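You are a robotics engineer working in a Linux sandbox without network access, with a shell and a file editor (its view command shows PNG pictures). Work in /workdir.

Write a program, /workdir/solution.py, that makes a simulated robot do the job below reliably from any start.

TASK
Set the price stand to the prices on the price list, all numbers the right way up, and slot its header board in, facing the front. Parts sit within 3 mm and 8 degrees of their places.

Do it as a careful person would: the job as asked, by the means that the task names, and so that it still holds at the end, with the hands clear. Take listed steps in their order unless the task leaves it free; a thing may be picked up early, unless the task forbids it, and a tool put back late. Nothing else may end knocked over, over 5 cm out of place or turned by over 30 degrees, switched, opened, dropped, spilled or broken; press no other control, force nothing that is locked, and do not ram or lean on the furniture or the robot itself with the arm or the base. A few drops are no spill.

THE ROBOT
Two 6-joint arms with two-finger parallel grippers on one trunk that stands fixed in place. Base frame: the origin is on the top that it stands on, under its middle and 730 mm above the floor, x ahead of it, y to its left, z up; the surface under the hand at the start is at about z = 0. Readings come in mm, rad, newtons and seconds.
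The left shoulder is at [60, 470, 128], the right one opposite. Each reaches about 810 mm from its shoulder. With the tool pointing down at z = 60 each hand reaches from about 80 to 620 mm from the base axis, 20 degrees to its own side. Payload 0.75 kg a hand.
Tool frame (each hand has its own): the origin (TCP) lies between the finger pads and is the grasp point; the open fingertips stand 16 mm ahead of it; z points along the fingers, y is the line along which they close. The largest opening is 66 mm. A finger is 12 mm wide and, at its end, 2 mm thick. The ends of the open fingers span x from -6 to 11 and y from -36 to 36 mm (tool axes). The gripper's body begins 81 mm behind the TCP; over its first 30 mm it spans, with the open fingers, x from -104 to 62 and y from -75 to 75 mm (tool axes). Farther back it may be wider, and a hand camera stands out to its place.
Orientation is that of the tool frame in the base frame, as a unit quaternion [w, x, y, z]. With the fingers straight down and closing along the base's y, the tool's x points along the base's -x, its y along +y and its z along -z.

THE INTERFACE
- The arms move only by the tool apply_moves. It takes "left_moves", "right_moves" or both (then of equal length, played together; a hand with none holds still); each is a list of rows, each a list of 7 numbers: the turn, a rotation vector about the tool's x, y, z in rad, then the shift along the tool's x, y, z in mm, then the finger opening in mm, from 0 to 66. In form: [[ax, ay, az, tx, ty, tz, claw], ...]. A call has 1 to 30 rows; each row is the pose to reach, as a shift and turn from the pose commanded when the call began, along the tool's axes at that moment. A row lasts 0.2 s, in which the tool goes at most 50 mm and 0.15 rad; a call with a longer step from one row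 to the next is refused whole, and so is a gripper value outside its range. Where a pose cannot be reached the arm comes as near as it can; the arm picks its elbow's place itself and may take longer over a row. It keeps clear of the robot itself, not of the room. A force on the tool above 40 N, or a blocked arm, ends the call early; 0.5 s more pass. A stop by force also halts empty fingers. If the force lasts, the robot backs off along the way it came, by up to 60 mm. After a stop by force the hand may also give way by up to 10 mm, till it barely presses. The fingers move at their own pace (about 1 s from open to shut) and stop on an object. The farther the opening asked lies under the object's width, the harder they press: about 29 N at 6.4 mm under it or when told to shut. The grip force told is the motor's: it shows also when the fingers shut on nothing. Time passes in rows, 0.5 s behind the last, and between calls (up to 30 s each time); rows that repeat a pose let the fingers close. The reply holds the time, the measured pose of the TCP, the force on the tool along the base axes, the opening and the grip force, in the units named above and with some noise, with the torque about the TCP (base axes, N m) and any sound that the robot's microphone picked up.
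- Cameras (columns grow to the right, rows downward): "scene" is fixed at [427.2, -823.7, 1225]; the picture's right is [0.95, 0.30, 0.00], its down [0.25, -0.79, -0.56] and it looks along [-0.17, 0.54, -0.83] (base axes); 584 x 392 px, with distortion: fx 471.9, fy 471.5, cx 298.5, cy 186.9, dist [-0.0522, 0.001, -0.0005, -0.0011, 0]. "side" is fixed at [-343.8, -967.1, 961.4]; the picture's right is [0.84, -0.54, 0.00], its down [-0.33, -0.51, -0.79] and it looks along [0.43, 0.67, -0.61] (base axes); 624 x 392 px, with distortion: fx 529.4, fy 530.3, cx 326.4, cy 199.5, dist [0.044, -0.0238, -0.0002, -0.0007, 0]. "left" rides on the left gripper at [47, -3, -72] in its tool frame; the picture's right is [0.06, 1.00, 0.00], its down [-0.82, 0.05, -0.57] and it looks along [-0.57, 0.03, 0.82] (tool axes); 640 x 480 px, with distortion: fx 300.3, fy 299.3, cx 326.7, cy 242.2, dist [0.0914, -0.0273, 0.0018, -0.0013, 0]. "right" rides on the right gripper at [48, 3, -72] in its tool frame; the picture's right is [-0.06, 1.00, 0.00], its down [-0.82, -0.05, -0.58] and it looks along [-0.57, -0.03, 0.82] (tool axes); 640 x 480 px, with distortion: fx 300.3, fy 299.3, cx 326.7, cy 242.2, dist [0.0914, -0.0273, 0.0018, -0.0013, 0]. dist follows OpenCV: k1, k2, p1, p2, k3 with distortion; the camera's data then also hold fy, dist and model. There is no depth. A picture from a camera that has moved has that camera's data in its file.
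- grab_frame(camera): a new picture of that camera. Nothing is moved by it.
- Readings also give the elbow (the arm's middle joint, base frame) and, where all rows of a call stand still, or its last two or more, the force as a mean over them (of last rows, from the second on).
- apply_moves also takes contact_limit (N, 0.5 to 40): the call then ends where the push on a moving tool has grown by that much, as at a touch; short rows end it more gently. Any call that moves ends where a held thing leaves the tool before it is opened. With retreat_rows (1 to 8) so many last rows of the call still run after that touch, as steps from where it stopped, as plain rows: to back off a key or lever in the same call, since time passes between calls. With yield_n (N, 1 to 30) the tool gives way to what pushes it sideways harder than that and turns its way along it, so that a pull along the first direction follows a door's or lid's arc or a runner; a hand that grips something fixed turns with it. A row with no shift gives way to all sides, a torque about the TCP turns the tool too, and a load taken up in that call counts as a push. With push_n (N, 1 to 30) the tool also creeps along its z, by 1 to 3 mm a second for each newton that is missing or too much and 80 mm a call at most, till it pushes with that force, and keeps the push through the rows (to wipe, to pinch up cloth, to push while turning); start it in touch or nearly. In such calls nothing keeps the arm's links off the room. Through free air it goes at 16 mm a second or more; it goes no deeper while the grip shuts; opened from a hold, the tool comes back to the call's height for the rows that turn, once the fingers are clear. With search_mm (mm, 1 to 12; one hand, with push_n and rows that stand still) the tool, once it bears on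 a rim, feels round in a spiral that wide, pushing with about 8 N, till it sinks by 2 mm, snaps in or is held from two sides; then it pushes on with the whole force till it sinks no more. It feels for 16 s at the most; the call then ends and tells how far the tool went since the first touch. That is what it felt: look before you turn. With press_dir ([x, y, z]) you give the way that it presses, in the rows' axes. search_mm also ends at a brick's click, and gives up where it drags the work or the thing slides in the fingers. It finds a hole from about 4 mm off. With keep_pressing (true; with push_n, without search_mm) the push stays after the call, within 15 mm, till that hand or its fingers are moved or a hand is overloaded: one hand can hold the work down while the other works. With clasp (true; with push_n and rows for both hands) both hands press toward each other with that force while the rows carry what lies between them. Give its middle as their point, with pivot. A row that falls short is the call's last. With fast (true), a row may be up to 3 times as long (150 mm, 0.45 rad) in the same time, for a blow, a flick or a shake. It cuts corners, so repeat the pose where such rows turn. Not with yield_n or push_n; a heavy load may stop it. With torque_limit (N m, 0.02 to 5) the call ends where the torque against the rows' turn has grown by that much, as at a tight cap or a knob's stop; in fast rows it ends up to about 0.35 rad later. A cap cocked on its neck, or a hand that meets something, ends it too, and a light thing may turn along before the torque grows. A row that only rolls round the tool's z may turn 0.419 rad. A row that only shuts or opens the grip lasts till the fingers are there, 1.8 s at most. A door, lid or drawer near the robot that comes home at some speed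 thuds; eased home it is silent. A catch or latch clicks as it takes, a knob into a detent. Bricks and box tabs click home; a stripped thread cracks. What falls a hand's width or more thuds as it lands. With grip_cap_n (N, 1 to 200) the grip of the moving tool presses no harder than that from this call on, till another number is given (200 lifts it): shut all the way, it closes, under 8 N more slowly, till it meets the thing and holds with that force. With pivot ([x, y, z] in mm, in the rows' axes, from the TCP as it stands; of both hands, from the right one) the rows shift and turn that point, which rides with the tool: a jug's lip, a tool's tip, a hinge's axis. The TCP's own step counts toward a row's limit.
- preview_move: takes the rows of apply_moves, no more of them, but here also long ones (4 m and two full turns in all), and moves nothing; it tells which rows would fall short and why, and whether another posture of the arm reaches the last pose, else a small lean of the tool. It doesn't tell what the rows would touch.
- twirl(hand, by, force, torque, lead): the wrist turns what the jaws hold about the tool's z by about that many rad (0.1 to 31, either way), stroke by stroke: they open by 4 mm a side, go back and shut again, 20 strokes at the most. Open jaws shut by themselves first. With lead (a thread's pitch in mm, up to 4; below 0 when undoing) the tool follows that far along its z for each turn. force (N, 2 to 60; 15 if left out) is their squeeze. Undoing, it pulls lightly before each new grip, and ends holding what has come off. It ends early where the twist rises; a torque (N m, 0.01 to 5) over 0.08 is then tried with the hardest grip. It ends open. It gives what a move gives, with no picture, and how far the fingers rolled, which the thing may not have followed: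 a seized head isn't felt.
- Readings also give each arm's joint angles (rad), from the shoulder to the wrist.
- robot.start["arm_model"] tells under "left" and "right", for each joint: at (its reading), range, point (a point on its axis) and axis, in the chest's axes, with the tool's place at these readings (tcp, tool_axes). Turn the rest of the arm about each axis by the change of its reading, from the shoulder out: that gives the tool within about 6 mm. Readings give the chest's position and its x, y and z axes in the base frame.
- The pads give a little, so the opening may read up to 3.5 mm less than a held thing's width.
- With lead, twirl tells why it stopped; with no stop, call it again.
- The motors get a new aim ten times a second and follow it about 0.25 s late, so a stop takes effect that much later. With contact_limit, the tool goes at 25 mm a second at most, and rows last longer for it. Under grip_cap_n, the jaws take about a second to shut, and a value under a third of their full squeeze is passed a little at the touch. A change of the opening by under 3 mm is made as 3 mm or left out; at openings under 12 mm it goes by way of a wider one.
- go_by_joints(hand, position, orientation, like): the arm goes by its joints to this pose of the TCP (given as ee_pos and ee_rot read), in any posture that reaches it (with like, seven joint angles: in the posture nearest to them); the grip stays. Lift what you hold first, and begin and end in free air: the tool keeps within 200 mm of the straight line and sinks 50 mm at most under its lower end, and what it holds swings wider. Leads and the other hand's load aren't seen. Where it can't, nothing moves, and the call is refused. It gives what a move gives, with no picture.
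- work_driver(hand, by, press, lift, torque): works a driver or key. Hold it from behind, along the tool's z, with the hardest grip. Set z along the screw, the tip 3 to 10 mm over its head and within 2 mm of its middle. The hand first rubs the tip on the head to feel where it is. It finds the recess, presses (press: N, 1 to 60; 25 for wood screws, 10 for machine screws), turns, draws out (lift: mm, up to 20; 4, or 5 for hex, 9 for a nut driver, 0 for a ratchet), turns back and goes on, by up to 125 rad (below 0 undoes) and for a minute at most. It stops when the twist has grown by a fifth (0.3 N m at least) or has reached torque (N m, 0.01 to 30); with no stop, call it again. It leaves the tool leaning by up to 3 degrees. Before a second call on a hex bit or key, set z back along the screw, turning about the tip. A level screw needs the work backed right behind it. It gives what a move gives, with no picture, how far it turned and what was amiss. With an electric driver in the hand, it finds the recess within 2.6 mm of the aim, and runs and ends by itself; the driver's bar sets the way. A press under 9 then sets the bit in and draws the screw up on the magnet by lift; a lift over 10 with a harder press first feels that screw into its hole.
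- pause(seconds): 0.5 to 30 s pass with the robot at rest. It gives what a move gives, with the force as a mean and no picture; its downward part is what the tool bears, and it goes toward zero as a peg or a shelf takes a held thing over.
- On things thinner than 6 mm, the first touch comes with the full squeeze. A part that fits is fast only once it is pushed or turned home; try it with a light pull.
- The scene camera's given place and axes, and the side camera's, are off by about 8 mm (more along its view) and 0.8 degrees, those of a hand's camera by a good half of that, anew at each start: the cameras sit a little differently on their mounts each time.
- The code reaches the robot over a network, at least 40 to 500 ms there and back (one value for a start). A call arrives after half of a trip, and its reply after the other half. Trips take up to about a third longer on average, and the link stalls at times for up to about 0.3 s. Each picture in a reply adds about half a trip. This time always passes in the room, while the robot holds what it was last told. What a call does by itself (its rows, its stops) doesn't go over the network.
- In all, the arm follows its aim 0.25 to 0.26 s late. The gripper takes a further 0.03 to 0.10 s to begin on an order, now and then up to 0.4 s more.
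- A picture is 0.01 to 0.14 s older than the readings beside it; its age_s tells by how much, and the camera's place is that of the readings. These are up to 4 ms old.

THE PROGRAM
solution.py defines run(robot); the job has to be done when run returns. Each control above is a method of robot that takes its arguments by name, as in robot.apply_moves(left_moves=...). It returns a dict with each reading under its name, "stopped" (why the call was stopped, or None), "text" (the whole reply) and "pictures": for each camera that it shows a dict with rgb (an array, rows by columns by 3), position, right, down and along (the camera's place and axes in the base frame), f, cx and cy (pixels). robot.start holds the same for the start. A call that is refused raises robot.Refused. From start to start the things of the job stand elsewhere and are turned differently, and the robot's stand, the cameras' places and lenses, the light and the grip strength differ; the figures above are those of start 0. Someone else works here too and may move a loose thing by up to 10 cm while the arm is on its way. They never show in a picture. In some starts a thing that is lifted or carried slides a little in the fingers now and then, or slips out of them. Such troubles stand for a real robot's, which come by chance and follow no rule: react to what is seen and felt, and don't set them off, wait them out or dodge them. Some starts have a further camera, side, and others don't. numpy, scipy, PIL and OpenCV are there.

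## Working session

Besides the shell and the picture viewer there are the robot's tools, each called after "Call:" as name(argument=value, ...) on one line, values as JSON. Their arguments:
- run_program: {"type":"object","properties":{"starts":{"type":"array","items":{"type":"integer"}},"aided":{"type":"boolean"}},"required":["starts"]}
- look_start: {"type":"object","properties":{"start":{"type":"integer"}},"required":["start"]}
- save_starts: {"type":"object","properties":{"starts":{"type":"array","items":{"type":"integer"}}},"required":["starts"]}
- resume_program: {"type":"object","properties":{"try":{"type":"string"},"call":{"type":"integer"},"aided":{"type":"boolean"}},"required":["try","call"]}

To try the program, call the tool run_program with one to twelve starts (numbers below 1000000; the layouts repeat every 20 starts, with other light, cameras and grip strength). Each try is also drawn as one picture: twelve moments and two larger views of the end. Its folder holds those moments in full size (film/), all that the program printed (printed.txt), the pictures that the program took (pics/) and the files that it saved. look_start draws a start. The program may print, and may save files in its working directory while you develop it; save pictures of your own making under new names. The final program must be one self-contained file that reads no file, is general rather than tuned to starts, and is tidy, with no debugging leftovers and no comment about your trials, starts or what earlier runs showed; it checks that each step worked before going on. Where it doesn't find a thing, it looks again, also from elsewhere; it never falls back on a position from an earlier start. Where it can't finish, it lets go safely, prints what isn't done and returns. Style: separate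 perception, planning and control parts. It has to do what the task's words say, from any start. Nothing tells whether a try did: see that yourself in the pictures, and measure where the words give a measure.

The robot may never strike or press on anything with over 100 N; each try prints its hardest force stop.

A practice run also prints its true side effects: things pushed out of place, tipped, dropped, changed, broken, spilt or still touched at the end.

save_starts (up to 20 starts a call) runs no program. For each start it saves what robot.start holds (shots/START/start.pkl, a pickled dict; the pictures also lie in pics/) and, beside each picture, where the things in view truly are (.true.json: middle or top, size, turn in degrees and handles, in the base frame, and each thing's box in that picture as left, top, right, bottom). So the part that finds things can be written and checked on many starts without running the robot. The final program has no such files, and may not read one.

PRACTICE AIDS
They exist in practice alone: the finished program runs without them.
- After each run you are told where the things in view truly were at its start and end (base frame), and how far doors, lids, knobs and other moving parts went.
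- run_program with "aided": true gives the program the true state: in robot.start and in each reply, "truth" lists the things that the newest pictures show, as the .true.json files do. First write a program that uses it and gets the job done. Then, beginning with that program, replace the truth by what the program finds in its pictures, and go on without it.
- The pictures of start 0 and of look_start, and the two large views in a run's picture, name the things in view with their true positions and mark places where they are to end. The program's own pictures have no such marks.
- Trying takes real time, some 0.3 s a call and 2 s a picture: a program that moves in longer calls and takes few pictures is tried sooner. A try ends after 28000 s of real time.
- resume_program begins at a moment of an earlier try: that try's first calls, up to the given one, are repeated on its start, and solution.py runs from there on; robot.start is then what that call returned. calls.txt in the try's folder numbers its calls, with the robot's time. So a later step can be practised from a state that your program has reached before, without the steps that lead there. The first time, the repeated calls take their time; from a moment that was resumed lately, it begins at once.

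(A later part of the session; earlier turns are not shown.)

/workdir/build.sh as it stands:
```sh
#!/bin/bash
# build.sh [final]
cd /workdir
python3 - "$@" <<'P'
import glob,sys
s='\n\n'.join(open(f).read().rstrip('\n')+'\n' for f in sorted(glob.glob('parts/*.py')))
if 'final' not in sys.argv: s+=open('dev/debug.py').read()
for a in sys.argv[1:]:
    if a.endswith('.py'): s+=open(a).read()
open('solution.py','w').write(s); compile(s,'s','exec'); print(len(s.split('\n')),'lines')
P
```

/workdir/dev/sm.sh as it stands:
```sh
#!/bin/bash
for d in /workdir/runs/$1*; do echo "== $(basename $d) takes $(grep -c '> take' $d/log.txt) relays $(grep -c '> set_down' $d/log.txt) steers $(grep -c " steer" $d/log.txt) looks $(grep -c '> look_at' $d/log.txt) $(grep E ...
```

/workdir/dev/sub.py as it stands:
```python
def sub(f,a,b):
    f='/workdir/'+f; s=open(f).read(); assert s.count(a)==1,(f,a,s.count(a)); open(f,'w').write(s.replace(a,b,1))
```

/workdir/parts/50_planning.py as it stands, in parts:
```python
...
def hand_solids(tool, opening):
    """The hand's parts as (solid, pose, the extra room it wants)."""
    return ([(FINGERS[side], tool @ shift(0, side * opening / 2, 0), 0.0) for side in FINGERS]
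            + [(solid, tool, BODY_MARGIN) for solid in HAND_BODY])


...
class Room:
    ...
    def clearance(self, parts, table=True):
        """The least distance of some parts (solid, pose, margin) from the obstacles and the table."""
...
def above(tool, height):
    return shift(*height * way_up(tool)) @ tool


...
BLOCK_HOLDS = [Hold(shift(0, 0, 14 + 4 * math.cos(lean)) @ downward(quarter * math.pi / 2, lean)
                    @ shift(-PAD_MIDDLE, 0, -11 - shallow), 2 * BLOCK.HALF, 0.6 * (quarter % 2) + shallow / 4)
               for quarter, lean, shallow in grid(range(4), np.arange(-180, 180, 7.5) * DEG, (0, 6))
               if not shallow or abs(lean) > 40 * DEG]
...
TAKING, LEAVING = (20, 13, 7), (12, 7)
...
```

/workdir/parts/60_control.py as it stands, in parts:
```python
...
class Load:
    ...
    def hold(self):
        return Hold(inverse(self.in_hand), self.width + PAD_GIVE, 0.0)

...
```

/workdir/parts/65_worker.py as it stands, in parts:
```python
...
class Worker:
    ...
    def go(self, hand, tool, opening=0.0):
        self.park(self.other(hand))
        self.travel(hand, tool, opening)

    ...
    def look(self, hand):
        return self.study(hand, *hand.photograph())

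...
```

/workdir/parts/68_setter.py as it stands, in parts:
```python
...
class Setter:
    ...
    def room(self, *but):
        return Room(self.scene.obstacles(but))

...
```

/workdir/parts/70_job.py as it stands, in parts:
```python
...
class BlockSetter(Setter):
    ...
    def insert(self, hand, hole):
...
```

```bash
cd /workdir && cat parts/70_job.py parts/90_run.py
```

```text
# ======================================================================
# The job: setting the numbers
# ======================================================================

class BlockSetter(Setter):
    """Brings the number blocks into their holes. A step is (block, hole, Transfer)."""

    HOLDS, LEAVING_GAPS = BLOCK_HOLDS, LEAVING

    def __init__(self, worker):
        super().__init__(worker)
        self.prices = {}

    @property
    def open_holes(self):
        return [hole for hole in self.prices if hole not in self.scene.seated]

    def undone(self):
        return [f"the {self.prices[row, column]} in row {row + 1} from the front, place {column + 1} from the right"
                for row, column in self.open_holes] if self.prices else ["all prices"]

    def takes(self, thing, strict=True):
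        return self.grips(self.room(thing), thing.place, TAKING, strict)

    def relay(self, thing, takes, leaves, **how):
        room = self.room(thing)
        spots = free_spots(room, self.scene.table.bare_spots())
        return relayed_transfer(room, spots, thing.place, takes, leaves, **how)

    def righting_step(self, things, strict=True):
        """Stands one of some blocks upright on a free spot, or lays it where that can be done next."""
        leaves = upright_grips(self.worker.models)
        for thing in things:
            takes = self.takes(thing, strict)
            if plan := self.relay(thing, takes, leaves) or self.relay(thing, takes, leaves, rests=BLOCK.lying):
                return thing, None, plan
        return None

    def setting_step(self, strict=True):
        """Brings a block to its hole, or to a spot from which it can get there."""
        scene, worker, room = self.scene, self.worker, self.room()
        leaves = {hole: self.grips(room, scene.stand @ STAND.seat(hole), LEAVING, strict) for hole in self.open_holes}
        options = []
        for thing in scene.blocks:
            holes = [hole for hole in leaves if self.prices[hole] == thing.kind and leaves[hole]]
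            if holes and (takes := self.takes(thing, strict)):
                options += [(thing, hole, takes, direct_transfer(takes, leaves[hole])) for hole in holes]
        direct = [(thing, hole, plan) for thing, hole, _, plan in options if plan and plan.cost < 2.6]
        if direct:
            return min(direct, key=lambda option: option[2].take.cost - 0.8 * option[2].leave.cost
                       + (worker.hand_of(option[2].take) in worker.parked))
        for thing, hole, takes, plan in sorted(options, key=lambda option: option[2][0].cost):
            relay = self.relay(thing, takes, leaves[hole])
            if relay or plan:
                return thing, hole, plan if plan and not (relay and relay.cost < plan.cost) else relay
        return None

    def freeing_step(self):
        """Moves the nearest neighbour of a block that there is no room to grip; spare blocks stay."""
        scene, wanted = self.scene, {STRAY, *(self.prices[hole] for hole in self.open_holes)}
        for thing in (thing for thing in scene.blocks if thing.kind in wanted):
            places = {other: other.place for other in scene.blocks if other is not thing and other.kind in wanted}
            places.update({hole: scene.stand @ STAND.seat(hole) for hole in self.prices if hole in scene.seated})
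            for other in sorted(places, key=lambda other: apart(places[other], thing.place)[0]):
                if close(places[other], thing.place, 65, 180) and self.grips(self.room(other), places[other], TAKING):
                    return self.righting_step([scene.unseat(other) if other in scene.seated else other])
        return None

    def choose(self):
        """The next step; one with scant margins only if there is no other."""
        strays = [thing for thing in self.scene.blocks if thing.kind is STRAY]
        if strays and (step := self.righting_step(strays) or self.freeing_step()):
            return step
        return (self.setting_step() or self.freeing_step()
                or self.setting_step(strict=False) or self.righting_step(strays, strict=False))

    def take(self, thing, grip):
        worker, hand = self.worker, self.worker.hand_of(grip)
        self.tried.append((grip.model, thing.place @ grip.hold.tool))
        worker.go(hand, above(thing.place @ grip.hold.tool, 44), grip.hold.width + TAKING[0])
        worker.look(hand)
        place = self.scene.block_as_last_seen(thing) if thing.present else None
        if place is None:
            thing.present = False
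            raise Setback("the block has gone")
        options = grips([hand.model], self.room(thing), place, [grip.hold], TAKING, strict=False)
        if not options:
            raise Setback("there is no room for the fingers")
        tool, hand.opening, thing.present = place @ grip.hold.tool, options[0].opening, False
        hand.home_in(tool, 20)
        hand.press_to(tool, contact_limit=15)
        if any(close(hand.tool, raised(tool, -depth), 3.5, 3) for depth in (0, 3)):
            hand.set_fingers(0)
        if not -4 < hand.width - grip.hold.width < 2:
            self.let_go(hand, options[0].opening)
            raise Setback("the block wasn't gripped")
        in_hand = inverse(hand.tool) @ place
        in_hand[1, 3] = inverse(grip.hold.tool)[1, 3]
        hand.load = Load(thing.kind, in_hand, hand.width)
        hand.rise(25)

    def measure_load(self, hand):
        """Looks at the held block and at what lies under it; False if its digit can't be made out."""
        self.worker.look(hand)
        view, load = self.scene.views(1)[0], hand.load
        fit = load.kind is not STRAY and BLOCK.track(view, load.kind, inverse(hand.model.mount) @ load.in_hand,
                                                     spread_about(load.pad, (2, 15, 2), (5, 0.7, 5)),
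                                                     load.slides(20, 5))
        if fit:
            load.in_hand = hand.model.mount @ fit.seen_as
        return bool(fit)

    def insert(self, hand, hole):
        worker, scene, load = self.worker, self.scene, hand.load
        self.tried.append((hand.model, scene.stand @ STAND.seat(hole) @ load.hold.tool))
        stand_is_fresh = False
        for attempt in range(4):
            worker.go(hand, raised(scene.stand @ STAND.mouth(*hole), 30) @ load.hold.tool)
            measured = self.measure_load(hand)
            stand = scene.stand_as_last_seen()
            if stand is None and not stand_is_fresh:
                worker.locate(STAND, scene.stand[:3, 3])
                stand_is_fresh = True
                continue
            mouth = (scene.stand if stand is None else stand) @ STAND.mouth(*hole)
            depth = np.clip(load.bare_foot, 5, STAND.HOLE_DEPTH - attempt)
            grip = self.leaving(hand, raised(scene.stand @ STAND.mouth(*hole), -depth))
            if grip is None or not measured:
                break
            if close(hand.tool @ load.in_hand, raised(mouth, 30), 12, 8):
                hand.home_in(mouth @ load.hold.tool, 4)
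                if self.sink(hand, mouth, depth):
                    self.let_go(hand, grip.opening)
                    scene.seated[hole] = load.kind
                    worker.look(hand)
                    return
                hand.rise(25)
        raise Setback("the block didn't go in")

    def inspect(self, holes):
        """Makes sure of the digits in some holes; a hole counts as open again unless some picture shows it right."""
        scene, confirmed = self.scene, set()
        looks = ((None, False), ((0, 0.35, -0.94), False), ((0.4, 0.2, -0.89), False), ((-0.4, 0.2, -0.89), False),
                 ((0, 0.35, -0.94), True))
        for hole, (sight, farther) in itertools.product(holes, looks):
            top = carry(scene.stand @ STAND.seat(hole), 2 * BLOCK.MIDDLE)
            if hole not in confirmed and (
                    not sight or self.worker.look_at(top, scene.stand[:3, :3] @ sight, 180, farther=farther)):
                confirmed.update(other for other in holes if other not in confirmed and scene.block_in_hole(other))
        for hole in set(holes) - confirmed:
            del scene.seated[hole]

    def set_down(self, hand, place):
        self.worker.go(hand, above(place @ hand.load.hold.tool, 40))
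        self.measure_load(hand)
        tool, grip = place @ hand.load.hold.tool, self.leaving(hand, place)
        if grip is None or self.room().clearance([(BLOCK.solid, place, 0.0)], table=False) < 4:
            raise Setback("there is no room for the block")
        hand.follow([above(tool, height) for height in (28, 16, 7)])
        hand.press_to(raised(tool, -0.5))
        self.let_go(hand, grip.opening)
        self.worker.look(hand)

    def put_aside(self, hand):
        """Leaves a held block on a free spot of the table near by, upright if that can be."""
        room, now = self.room(), hand.tool @ hand.load.in_hand
        places = [(cost + math.dist((x, y), now[:2, 3]) / 200 + tilt_of(rest),
                   flat_pose(x, y, yaw_of(now) + turned) @ rest)
                  for x, y, cost in free_spots(room, self.scene.table.bare_spots())
                  for turned in np.arange(0, 360, 60) * DEG for rest in (np.eye(4), *BLOCK.lying)]
        tools = np.array([place for _, place in places]).reshape(-1, 4, 4) @ hand.load.hold.tool
        costs = rough_cost(hand.model, tools) + [cost + apart(place, now)[1] / 2 for cost, place in places]
        possible = (places[k][1] for k in np.argsort(costs) if self.leaving(hand, places[k][1], room))
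        for place in itertools.islice(possible, 6):
            with suppress(Setback):
                self.set_down(hand, place)
                return
        raise Stuck("there is nowhere to leave a block")

    def count(self):
        """How many blocks of use are accounted for."""
        return sum(thing.kind in (STRAY, *self.prices.values()) for thing in self.scene.blocks) + len(self.scene.seated)

    def search(self, near, found, most=None):
        """Looks for blocks, upright or fallen, until `found()` holds."""
        examined = []
        return self.worker.search(near, lambda: found() or self.worker.examine(examined) or found(), most)

    def perform(self, thing, hole, plan):
        """Carries out a step, and looks for the block if it isn't accounted for afterwards."""
        hand, count = self.worker.hand_of(plan.take), self.count()
        with suppress(Dropped):
            with suppress(Setback):
                self.take(thing, plan.take)
                if plan.via is None:
                    self.insert(hand, hole)
                else:
                    self.set_down(hand, plan.via)
            if hand.load:
                self.put_aside(hand)
        near = hand.tool[:3, 3] * (1, 1, 0) + BLOCK.MIDDLE
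        if hole in self.scene.seated:
            self.inspect([hole])
        if self.count() < count:
            self.search(near, lambda: self.count() >= count, 5)

    def run(self):
        for _ in range(5 * len(self.prices)):
            if not self.open_holes:
                self.inspect(list(self.prices))
            step = self.choose()
            if not (step or self.open_holes):
                return
            if not (step or self.search(self.scene.stand[:3, 3], self.choose)):
                raise Stuck("a block is missing or out of reach")
            self.perform(*step or self.choose())
        raise Stuck("too many steps have failed")
# ======================================================================
# The job as a whole
# ======================================================================

def run(robot):
    worker = Worker(robot)
    blocks, board = BlockSetter(worker), BoardSetter(worker)
    troubles = (Setback, Dropped, Stuck, robot.Refused)
    try:
        worker.survey()
        blocks.prices = worker.read_prices()
        blocks.run()
        board.run()
        if board.lost_at is not None:
            blocks.run()
    except troubles as reason:
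        for hand in worker.hands:
            with suppress(*troubles):
                if hand.load:
                    (board if hand.load.kind is BOARD else blocks).put_aside(hand)
        print(f"Stopped because {reason}. Not done: {', '.join(blocks.undone() + board.undone())}.")
    for hand in worker.hands:
        with suppress(*troubles):
            worker.park(hand)
```

```bash
cd /workdir && cp -r parts parts_bak_041 && grep -n "tried" parts/*.py && python3 - <<'P'
import sys; sys.path.insert(0,'dev')
from sub import sub
sub('parts/70_job.py','''        self.tried.append((grip.model, thing.place @ grip.hold.tool))
        worker.go(hand, above(thing.place @ grip.hold.tool, 44), grip.hold.width + TAKING[0])
        worker.look(hand)
''','''        tool, wide = thing.place @ grip.hold.tool, grip.hold.width + TAKING[0]
        is_roomy = self.room(thing).clearance(hand_solids(above(tool, 44), wide)) > 8
        self.tried.append((grip.model, tool))
        try:
            worker.go(hand, above(tool, 44), wide if is_roomy else grip.opening)
        except Setback:
            self.tried += [(grip.model, tool)] * self.BARRED
            raise
        worker.look(hand)
''')
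sub('parts/70_job.py','''    HOLDS, LEAVING_GAPS = BLOCK_HOLDS, LEAVING

''','''    HOLDS, LEAVING_GAPS = BLOCK_HOLDS, LEAVING
    BARRED = 3  # a grip that the arm can't get to counts as so many tries more

''')
P
./build.sh; awk 'length>120' parts/*.py; grep -n "> take <2 P(1" runs/041_start1060/log.txt runs/039_*/log.txt | head
```

```text
parts/68_setter.py:12:        self.tried = []
parts/68_setter.py:18:        """The grips at a place; those that have been tried there before cost more."""
parts/68_setter.py:22:                             for model, tool in self.tried)
parts/70_job.py:79:        self.tried.append((grip.model, thing.place @ grip.hold.tool))
parts/70_job.py:115:        self.tried.append((hand.model, scene.stand @ STAND.seat(hole) @ load.hold.tool))
parts/75_board.py:150:        self.tried.append((hand.model, tool))
2953 lines
runs/041_start1060/log.txt:277:166  373.7 > take <2 P(148.3,-21.0,-0.0 yaw170.7 tilt0.0)> G(R P(-2.4,0.0,29.0 yaw-0.0 tilt180.0) o42.0 c0.04)
runs/041_start1060/log.txt:437:265  612.7 > take <2 P(178.7,-422.7,-0.0 yaw-116.3 tilt0.0)> G(R P(-13.7,0.0,27.2 yaw-0.0 tilt135.0) o29.0 c4.25)
runs/039_start1020/log.txt:309:186  414.8 > take <2 P(178.9,-422.5,0.0 yaw-116.3 tilt0.0)> G(R P(-5.2,0.0,27.9 yaw-0.0 tilt165.0) o42.0 c0.35)
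runs/039_start1020/log.txt:343:208  467.3 > take <2 P(179.0,-422.6,0.0 yaw-116.3 tilt0.0)> G(R P(-5.2,0.0,27.9 yaw-0.0 tilt165.0) o42.0 c1.35)
runs/039_start1020/log.txt:348:210  473.9 > take <2 P(179.0,-422.6,0.0 yaw-116.3 tilt0.0)> G(R P(-7.6,0.0,25.8 yaw-0.0 tilt150.0) o42.0 c0.92)
runs/039_start1020/log.txt:408:252  566.3 > take <2 P(178.6,-422.8,0.0 yaw-116.2 tilt0.0)> G(R P(0.0,5.2,27.9 yaw-90.0 tilt165.0) o35.0 c1.30)
runs/039_start1020/log.txt:417:254  574.5 > take <2 P(178.6,-422.8,0.0 yaw-116.2 tilt0.0)> G(R P(-5.2,0.0,27.9 yaw-0.0 tilt165.0) o35.0 c2.67)
runs/039_start1020/log.txt:428:259  585.5 > take <2 P(178.6,-422.8,0.0 yaw-116.2 tilt0.0)> G(R P(-7.6,0.0,25.8 yaw-0.0 tilt150.0) o35.0 c2.24)
runs/039_start1020/log.txt:439:264  594.0 > take <2 P(178.6,-422.8,0.0 yaw-116.2 tilt0.0)> G(R P(0.0,5.2,27.9 yaw-90.0 tilt165.0) o35.0 c2.30)
runs/039_start1020/log.txt:450:269  605.6 > take <2 P(178.6,-422.8,0.0 yaw-116.2 tilt0.0)> G(R P(0.0,7.6,25.8 yaw-90.0 tilt150.0) o35.0 c1.87)
```

Call:
run_program(starts=[1080,1120,1140,1160])

```text
start 1080: the program ran to its end; ended at 766 s after 325 calls; force stops 0; side effects: none; picture: runs/042_start1080/film.png
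truly, at the start (base frame, mm): price stand middle [329.0, -97.0, 28.0], turned -78.0 degrees; number two block middle [184.0, -419.0, 16.0], turned -116.0 degrees; number seven block middle [298.0, -343.0, 16.0], turned 0.0 degrees; number zero block middle [335.0, -399.0, 16.0], turned -75.0 degrees; number three block middle [402.0, 139.0, 16.0], turned -47.0 degrees; number two block middle [151.0, -19.0, 16.0], turned 171.0 degrees; number zero block middle [130.0, -197.0, 16.0], turned 35.0 degrees; number eight block middle [393.0, 74.0, 16.0], turned -100.0 degrees; number six block middle [281.0, 71.0, 16.0], turned 38.0 degrees; number zero block middle [109.0, 132.0, 16.0], turned 12.0 degrees; number one block middle [170.0, -329.0, 16.0], turned 18.0 degrees; number zero block middle [455.0, 97.0, 16.0], turned -162.0 degrees; number eight block middle [223.0, -277.0, 16.0], turned -74.0 degrees; number zero block middle [362.0, -323.0, 16.0], turned -123.0 degrees; header board middle [449.0, -383.0, 39.0], turned -95.0 degrees; dark bonbon middle [244.0, -511.0, 14.0], turned -92.0 degrees
truly, at the end (base frame, mm): price stand middle [330.0, -99.0, 28.0], turned -78.0 degrees; number two block middle [248.0, -124.0, 25.0], turned -77.0 degrees; number seven block middle [254.0, -154.0, 25.0], turned -78.0 degrees; number zero block middle [390.0, -94.0, 52.0], turned -78.0 degrees; number three block middle [295.0, -114.0, 34.0], turned -77.0 degrees; number two block middle [302.0, -144.0, 34.0], turned -78.0 degrees; number zero block middle [402.0, -154.0, 52.0], turned -78.0 degrees; number eight block middle [342.0, -104.0, 43.0], turned -78.0 degrees; number six block middle [349.0, -134.0, 43.0], turned -79.0 degrees; number zero block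 middle [355.0, -165.0, 43.0], turned -79.0 degrees; number one block middle [383.0, -64.0, 52.0], turned -78.0 degrees; number zero block middle [309.0, -175.0, 34.0], turned -78.0 degrees; number eight block middle [395.0, -125.0, 52.0], turned -78.0 degrees; number zero block middle [262.0, -185.0, 25.0], turned -78.0 degrees; header board middle [423.0, -79.0, 75.0], turned -78.0 degrees; white bonbon middle [300.0, -511.0, 14.0], turned -81.0 degrees

start 1120: the program ran to its end; ended at 708 s after 308 calls; force stops 0; side effects: none; picture: runs/042_start1120/film.png
truly, at the start (base frame, mm): price stand middle [329.0, -97.0, 28.0], turned -78.0 degrees; number two block middle [184.0, -419.0, 16.0], turned -116.0 degrees; number seven block middle [298.0, -343.0, 16.0], turned 0.0 degrees; number zero block middle [335.0, -399.0, 16.0], turned -75.0 degrees; number three block middle [402.0, 139.0, 16.0], turned -47.0 degrees; number two block middle [151.0, -19.0, 16.0], turned 171.0 degrees; number zero block middle [130.0, -197.0, 16.0], turned 35.0 degrees; number eight block middle [393.0, 74.0, 16.0], turned -100.0 degrees; number six block middle [281.0, 71.0, 16.0], turned 38.0 degrees; number zero block middle [109.0, 132.0, 16.0], turned 12.0 degrees; number one block middle [170.0, -329.0, 16.0], turned 18.0 degrees; number zero block middle [455.0, 97.0, 16.0], turned -162.0 degrees; number eight block middle [223.0, -277.0, 16.0], turned -74.0 degrees; number zero block middle [362.0, -323.0, 16.0], turned -123.0 degrees; header board middle [449.0, -383.0, 39.0], turned -95.0 degrees; white bonbon middle [300.0, -511.0, 14.0], turned -81.0 degrees
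truly, at the end (base frame, mm): price stand middle [329.0, -97.0, 28.0], turned -78.0 degrees; number two block middle [301.0, -143.0, 34.0], turned -78.0 degrees; number seven block middle [254.0, -152.0, 25.0], turned -78.0 degrees; number zero block middle [389.0, -93.0, 52.0], turned -78.0 degrees; number three block middle [294.0, -113.0, 34.0], turned -78.0 degrees; number two block middle [248.0, -123.0, 25.0], turned -78.0 degrees; number zero block middle [402.0, -153.0, 52.0], turned -78.0 degrees; number eight block middle [341.0, -102.0, 43.0], turned -78.0 degrees; number six block middle [348.0, -133.0, 43.0], turned -77.0 degrees; number zero block middle [308.0, -173.0, 34.0], turned -77.0 degrees; number one block middle [382.0, -62.0, 52.0], turned -78.0 degrees; number zero block middle [354.0, -163.0, 43.0], turned -79.0 degrees; number eight block middle [395.0, -122.0, 52.0], turned -78.0 degrees; number zero block middle [261.0, -183.0, 25.0], turned -78.0 degrees; header board middle [423.0, -77.0, 75.0], turned -78.0 degrees; white bonbon middle [300.0, -511.0, 14.0], turned -81.0 degrees

start 1140: the program ran to its end; ended at 681 s after 312 calls; force stops 0; side effects: none; picture: runs/042_start1140/film.png
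truly, at the start (base frame, mm): price stand middle [329.0, -97.0, 28.0], turned -78.0 degrees; number two block middle [184.0, -419.0, 16.0], turned -116.0 degrees; number seven block middle [298.0, -343.0, 16.0], turned 0.0 degrees; number zero block middle [335.0, -399.0, 16.0], turned -75.0 degrees; number three block middle [402.0, 139.0, 16.0], turned -47.0 degrees; number two block middle [151.0, -19.0, 16.0], turned 171.0 degrees; number zero block middle [130.0, -197.0, 16.0], turned 35.0 degrees; number eight block middle [393.0, 73.0, 16.0], turned -100.0 degrees; number six block middle [281.0, 70.0, 16.0], turned 38.0 degrees; number zero block middle [109.0, 132.0, 16.0], turned 12.0 degrees; number one block middle [170.0, -329.0, 16.0], turned 18.0 degrees; number zero block middle [455.0, 97.0, 16.0], turned -162.0 degrees; number eight block middle [223.0, -277.0, 16.0], turned -74.0 degrees; number zero block middle [362.0, -324.0, 16.0], turned -123.0 degrees; header board middle [449.0, -383.0, 39.0], turned -95.0 degrees; matcha bonbon middle [356.0, -511.0, 14.0], turned -90.0 degrees
truly, at the end (base frame, mm): price stand middle [329.0, -97.0, 28.0], turned -78.0 degrees; number two block middle [248.0, -123.0, 25.0], turned -78.0 degrees; number seven block middle [254.0, -152.0, 25.0], turned -78.0 degrees; number zero block middle [402.0, -153.0, 52.0], turned -78.0 degrees; number three block middle [295.0, -113.0, 34.0], turned -78.0 degrees; number two block middle [301.0, -143.0, 34.0], turned -78.0 degrees; number zero block middle [389.0, -92.0, 52.0], turned -78.0 degrees; number eight block middle [342.0, -103.0, 43.0], turned -78.0 degrees; number six block middle [348.0, -133.0, 43.0], turned -78.0 degrees; number zero block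 middle [308.0, -173.0, 34.0], turned -78.0 degrees; number one block middle [382.0, -62.0, 52.0], turned -78.0 degrees; number zero block middle [260.0, -183.0, 25.0], turned -78.0 degrees; number eight block middle [395.0, -122.0, 52.0], turned -78.0 degrees; number zero block middle [354.0, -163.0, 43.0], turned -78.0 degrees; header board middle [423.0, -77.0, 75.0], turned -78.0 degrees; white bonbon middle [300.0, -511.0, 14.0], turned -81.0 degrees

start 1160: the program ran to its end; ended at 665 s after 305 calls; force stops 0; side effects: none; picture: runs/042_start1160/film.png
truly, at the start (base frame, mm): price stand middle [329.0, -97.0, 28.0], turned -78.0 degrees; number two block middle [184.0, -419.0, 16.0], turned -116.0 degrees; number seven block middle [298.0, -343.0, 16.0], turned 0.0 degrees; number zero block middle [335.0, -399.0, 16.0], turned -75.0 degrees; number three block middle [402.0, 139.0, 16.0], turned -47.0 degrees; number two block middle [151.0, -19.0, 16.0], turned 171.0 degrees; number zero block middle [130.0, -197.0, 16.0], turned 35.0 degrees; number eight block middle [393.0, 74.0, 16.0], turned -100.0 degrees; number six block middle [281.0, 71.0, 16.0], turned 38.0 degrees; number zero block middle [109.0, 132.0, 16.0], turned 12.0 degrees; number one block middle [170.0, -329.0, 16.0], turned 18.0 degrees; number zero block middle [455.0, 97.0, 16.0], turned -162.0 degrees; number eight block middle [223.0, -277.0, 16.0], turned -74.0 degrees; number zero block middle [362.0, -323.0, 16.0], turned -123.0 degrees; header board middle [449.0, -383.0, 39.0], turned -95.0 degrees; white bonbon middle [300.0, -511.0, 14.0], turned -81.0 degrees
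truly, at the end (base frame, mm): price stand middle [329.0, -97.0, 28.0], turned -78.0 degrees; number two block middle [247.0, -122.0, 25.0], turned -78.0 degrees; number seven block middle [254.0, -153.0, 25.0], turned -78.0 degrees; number zero block middle [307.0, -173.0, 34.0], turned -78.0 degrees; number three block middle [294.0, -112.0, 34.0], turned -77.0 degrees; number two block middle [301.0, -143.0, 34.0], turned -78.0 degrees; number zero block middle [402.0, -152.0, 52.0], turned -78.0 degrees; number eight block middle [341.0, -102.0, 43.0], turned -78.0 degrees; number six block middle [348.0, -133.0, 43.0], turned -78.0 degrees; number zero block middle [260.0, -183.0, 25.0], turned -77.0 degrees; number one block middle [382.0, -62.0, 52.0], turned -78.0 degrees; number zero block middle [355.0, -162.0, 43.0], turned -78.0 degrees; number eight block middle [395.0, -122.0, 52.0], turned -78.0 degrees; number zero block middle [389.0, -92.0, 52.0], turned -78.0 degrees; header board middle [423.0, -77.0, 75.0], turned -78.0 degrees; white bonbon middle [300.0, -511.0, 14.0], turned -81.0 degrees
```

```bash
cd /workdir && dev/sm.sh 042; for s in 1080 1120 1140 1160; do grep -A8 "> take <2 P(1[78]" runs/042_start$s/log.txt | cut -c1-170; echo; done
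```

```text
== 042_start1080 takes 17 relays 2 steers 87 looks 2 325  765.9 END cpu 60.14 rss 254
      1 274  643.0   REMARK right hand out of reach, approached as far as the arm can: row 16 (row 16: the arm would meet the robot's body; short by 8.0 mm and 0.0 rad)
      1 275  644.9   !!! Setback the arm was stopped
== 042_start1120 takes 16 relays 2 steers 78 looks 3 308  707.7 END cpu 56.47 rss 254
== 042_start1140 takes 16 relays 2 steers 77 looks 2 312  681.4 END cpu 58.15 rss 255
== 042_start1160 takes 16 relays 2 steers 75 looks 2 305  665.3 END cpu 58.77 rss 254
273  636.9 > take <2 P(177.7,-422.6,0.0 yaw-116.6 tilt0.0)> G(R P(-13.7,0.0,27.2 yaw-0.0 tilt135.0) o29.0 c4.58)
274  643.0   REMARK right hand out of reach, approached as far as the arm can: row 16 (row 16: the arm would meet the robot's body; short by 8.0 mm and 0.0 rad)
275  644.9   . follow r P(183.9,-410.4,71.2 yaw-116.6 tilt135.0) err [-0.9, 0.2, 23.3] 0.64 F [0.0, 2.0, 4.0] w 28.80
275  644.9   !!! Setback the arm was stopped
275  644.9 < choose = [<2 P(177.7,-422.6,0.0 yaw-116.6 tilt0.0)> [0 2] T(G(R P(-10.3,0.0,30.5 yaw180.0 tilt135.0) o29.0 c5.77) o29.0 c9.47 via None)] cpu1.0
275  644.9 > take <2 P(177.7,-422.6,0.0 yaw-116.6 tilt0.0)> G(R P(-10.3,0.0,30.5 yaw180.0 tilt135.0) o29.0 c5.77)
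276  647.9   . follow r P(182.9,-410.2,119.4 yaw-116.8 tilt135.6) err [2.7, -0.3, -0.8] 0.75 F [-1.0, 1.0, -6.0] w 28.80
280  658.5   . follow r P(182.3,-413.4,74.6 yaw63.4 tilt135.0) err [-0.1, 1.7, 3.0] 0.38 F [2.0, 0.0, 4.0] w 28.80
281  658.5   PIC 54 right
281  658.5     sees 2 slip [0.1, 0.0, -0.0] [-0.2, -0.2, 0.7]
282  661.3   . follow r P(182.4,-413.1,60.7 yaw63.5 tilt134.9) err [1.6, 2.0, 4.1] 0.44 F [1.0, -0.0, 4.0] w 28.80
283  663.1   . steer r P(182.5,-413.1,50.7 yaw63.5 tilt134.9) err [-0.3, -0.7, -0.0] 0.63 F [0.0, 2.0, 4.0] w 28.80
284  665.1   . steer r P(182.5,-413.2,30.7 yaw63.5 tilt134.9) err [-0.5, -1.5, -0.1] 0.85 F [2.0, 1.0, 3.0] w 28.80
286  668.9   . follow r P(182.1,-414.9,55.4 yaw64.2 tilt135.4) err [1.3, 2.6, 3.6] 0.34 F [-0.0, -2.0, -5.0] w 20.80

245  559.9 > take <2 P(178.8,-422.3,-0.0 yaw-116.1 tilt0.0)> G(R P(-13.7,0.0,27.2 yaw-0.0 tilt135.0) o29.0 c4.17)
246  567.6   . follow r P(184.8,-410.0,71.1 yaw-116.1 tilt135.0) err [0.5, 0.5, 0.0] 0.36 F [1.0, 0.0, 4.0] w 29.00
247  567.6   PIC 51 right
247  567.6     sees 2 slip [0.0, 0.1, 0.0] [0.0, -0.3, 0.2]
248  570.3   . follow r P(184.7,-410.0,57.2 yaw-116.1 tilt135.2) err [0.7, 0.4, -0.3] 0.21 F [-0.0, 1.0, 2.0] w 29.00
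249  572.1   . steer r P(184.7,-410.0,47.2 yaw-116.1 tilt135.2) err [0.3, 0.2, 0.4] 0.17 F [0.0, -0.0, 3.0] w 29.00
250  574.0   . steer r P(184.7,-410.0,27.2 yaw-116.1 tilt135.2) err [0.3, -0.1, -0.3] 0.19 F [1.0, 2.0, 3.0] w 29.00
252  577.8   . follow r P(184.5,-410.7,51.3 yaw-116.2 tilt135.1) err [1.1, 1.4, -0.7] 0.26 F [-1.0, 0.0, -6.0] w 21.00
252  577.8 < take = None 

263  571.2 > take <2 P(178.7,-422.7,-0.0 yaw-115.9 tilt0.0)> G(R P(-13.7,0.0,27.2 yaw-0.0 tilt135.0) o29.0 c4.26)
264  578.9   . follow r P(184.7,-410.4,71.1 yaw-115.9 tilt135.0) err [0.3, 0.5, -0.8] 0.32 F [0.0, 2.0, 2.0] w 28.80
265  578.9   PIC 54 right
265  578.9     sees 2 slip [-0.0, 0.1, -0.0] [0.1, -0.1, 0.0]
266  581.2   . follow r P(184.7,-410.4,57.1 yaw-116.0 tilt135.1) err [0.3, 0.1, -1.4] 0.27 F [0.0, 2.0, 4.0] w 28.80
267  582.9   . steer r P(184.7,-410.4,47.1 yaw-116.0 tilt135.1) err [0.3, 0.6, 1.1] 0.27 F [1.0, 1.0, 4.0] w 28.80
268  584.7   . steer r P(184.7,-410.4,27.1 yaw-116.0 tilt135.1) err [-0.1, -0.2, -0.5] 0.45 F [1.0, 2.0, 3.0] w 28.80
270  588.2   . follow r P(184.6,-410.8,51.4 yaw-115.7 tilt135.3) err [0.3, 0.7, -0.3] 0.40 F [-2.0, 1.0, -6.0] w 20.80
270  588.2 < take = None 

260  561.7 > take <2 P(177.8,-422.4,-0.0 yaw-116.2 tilt0.0)> G(R P(-13.7,0.0,27.2 yaw-0.0 tilt135.0) o29.0 c4.47)
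261  568.5   . follow r P(183.9,-410.1,71.1 yaw-116.2 tilt135.0) err [0.7, 0.2, 0.2] 0.41 F [0.0, 1.0, 3.0] w 28.70
262  568.5   PIC 54 right
262  568.5     sees 2 slip [0.0, 0.1, 0.0] [0.1, 0.2, 0.4]
263  570.8   . follow r P(184.0,-410.2,57.2 yaw-116.1 tilt135.1) err [-0.3, 0.4, -0.6] 0.35 F [1.0, 2.0, 4.0] w 28.70
264  572.5   . steer r P(184.0,-410.1,47.2 yaw-116.1 tilt135.1) err [0.8, -0.2, 0.0] 0.33 F [-0.0, 2.0, 4.0] w 28.70
265  574.2   . steer r P(183.9,-410.1,27.2 yaw-116.1 tilt135.1) err [0.3, -0.2, -0.4] 0.30 F [1.0, -0.0, 3.0] w 28.70
267  577.7   . follow r P(184.0,-410.3,51.7 yaw-116.1 tilt135.4) err [0.4, 0.7, -0.4] 0.23 F [0.0, 0.0, -5.0] w 20.80
267  577.7 < take = None 
```

```bash
cd /workdir && sed -i "s/BARRED = 3  # a grip that the arm can't get to counts as so many tries more/BARRED = 3  # the extra cost of a grip that the arm couldn't get to/" parts/70_job.py && ./build.sh final && awk 'length>120' solution.py; grep -nE "open\(|pickle|truth|print\(|imwrite|savez|\.save\(|^import|^from" solution.py; sed -n 1,45p solution.py; cp solution.py solution_final_a.py; md5sum solution.py
```

```text
2859 lines
6:import copy
7:import itertools
8:import math
9:from contextlib import suppress
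10:from dataclasses import dataclass, field
11:from functools import cache, cached_property
13:import cv2
14:import numpy as np
15:from numpy.linalg import norm
16:from scipy.ndimage import binary_opening
17:from scipy.optimize import linear_sum_assignment
18:from scipy.spatial.transform import Rotation
2855:        print(f"Stopped because {reason}. Not done: {', '.join(blocks.undone() + board.undone())}.")
"""Sets a price stand to the prices on the price list and slots its header board in.

Lengths are in mm and angles in rad. Poses are 4x4 matrices in the base frame unless
their name says otherwise.
"""
import copy
import itertools
import math
from contextlib import suppress
from dataclasses import dataclass, field
from functools import cache, cached_property

import cv2
import numpy as np
from numpy.linalg import norm
from scipy.ndimage import binary_opening
from scipy.optimize import linear_sum_assignment
from scipy.spatial.transform import Rotation


# ======================================================================
# Geometry
# ======================================================================

UP = np.array([0.0, 0.0, 1.0])
DEG = math.pi / 180


def pose(rotation=None, position=(0, 0, 0)):
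    """A 4x4 rigid transform."""
    out = np.eye(4)
    if rotation is not None:
        out[:3, :3] = rotation
    out[:3, 3] = position
    return out


def turn(vector):
    return cv2.Rodrigues(np.array(vector, float))[0]


def turn_vector(rotation):
    skew = np.array([rotation[2, 1] - rotation[1, 2], rotation[0, 2] - rotation[2, 0],
                     rotation[1, 0] - rotation[0, 1]]) / 2
    sine, cosine = norm(skew), (np.trace(rotation) - 1) / 2
9696ffffbf3d13c153d1d186dfef7efd  solution.py
```

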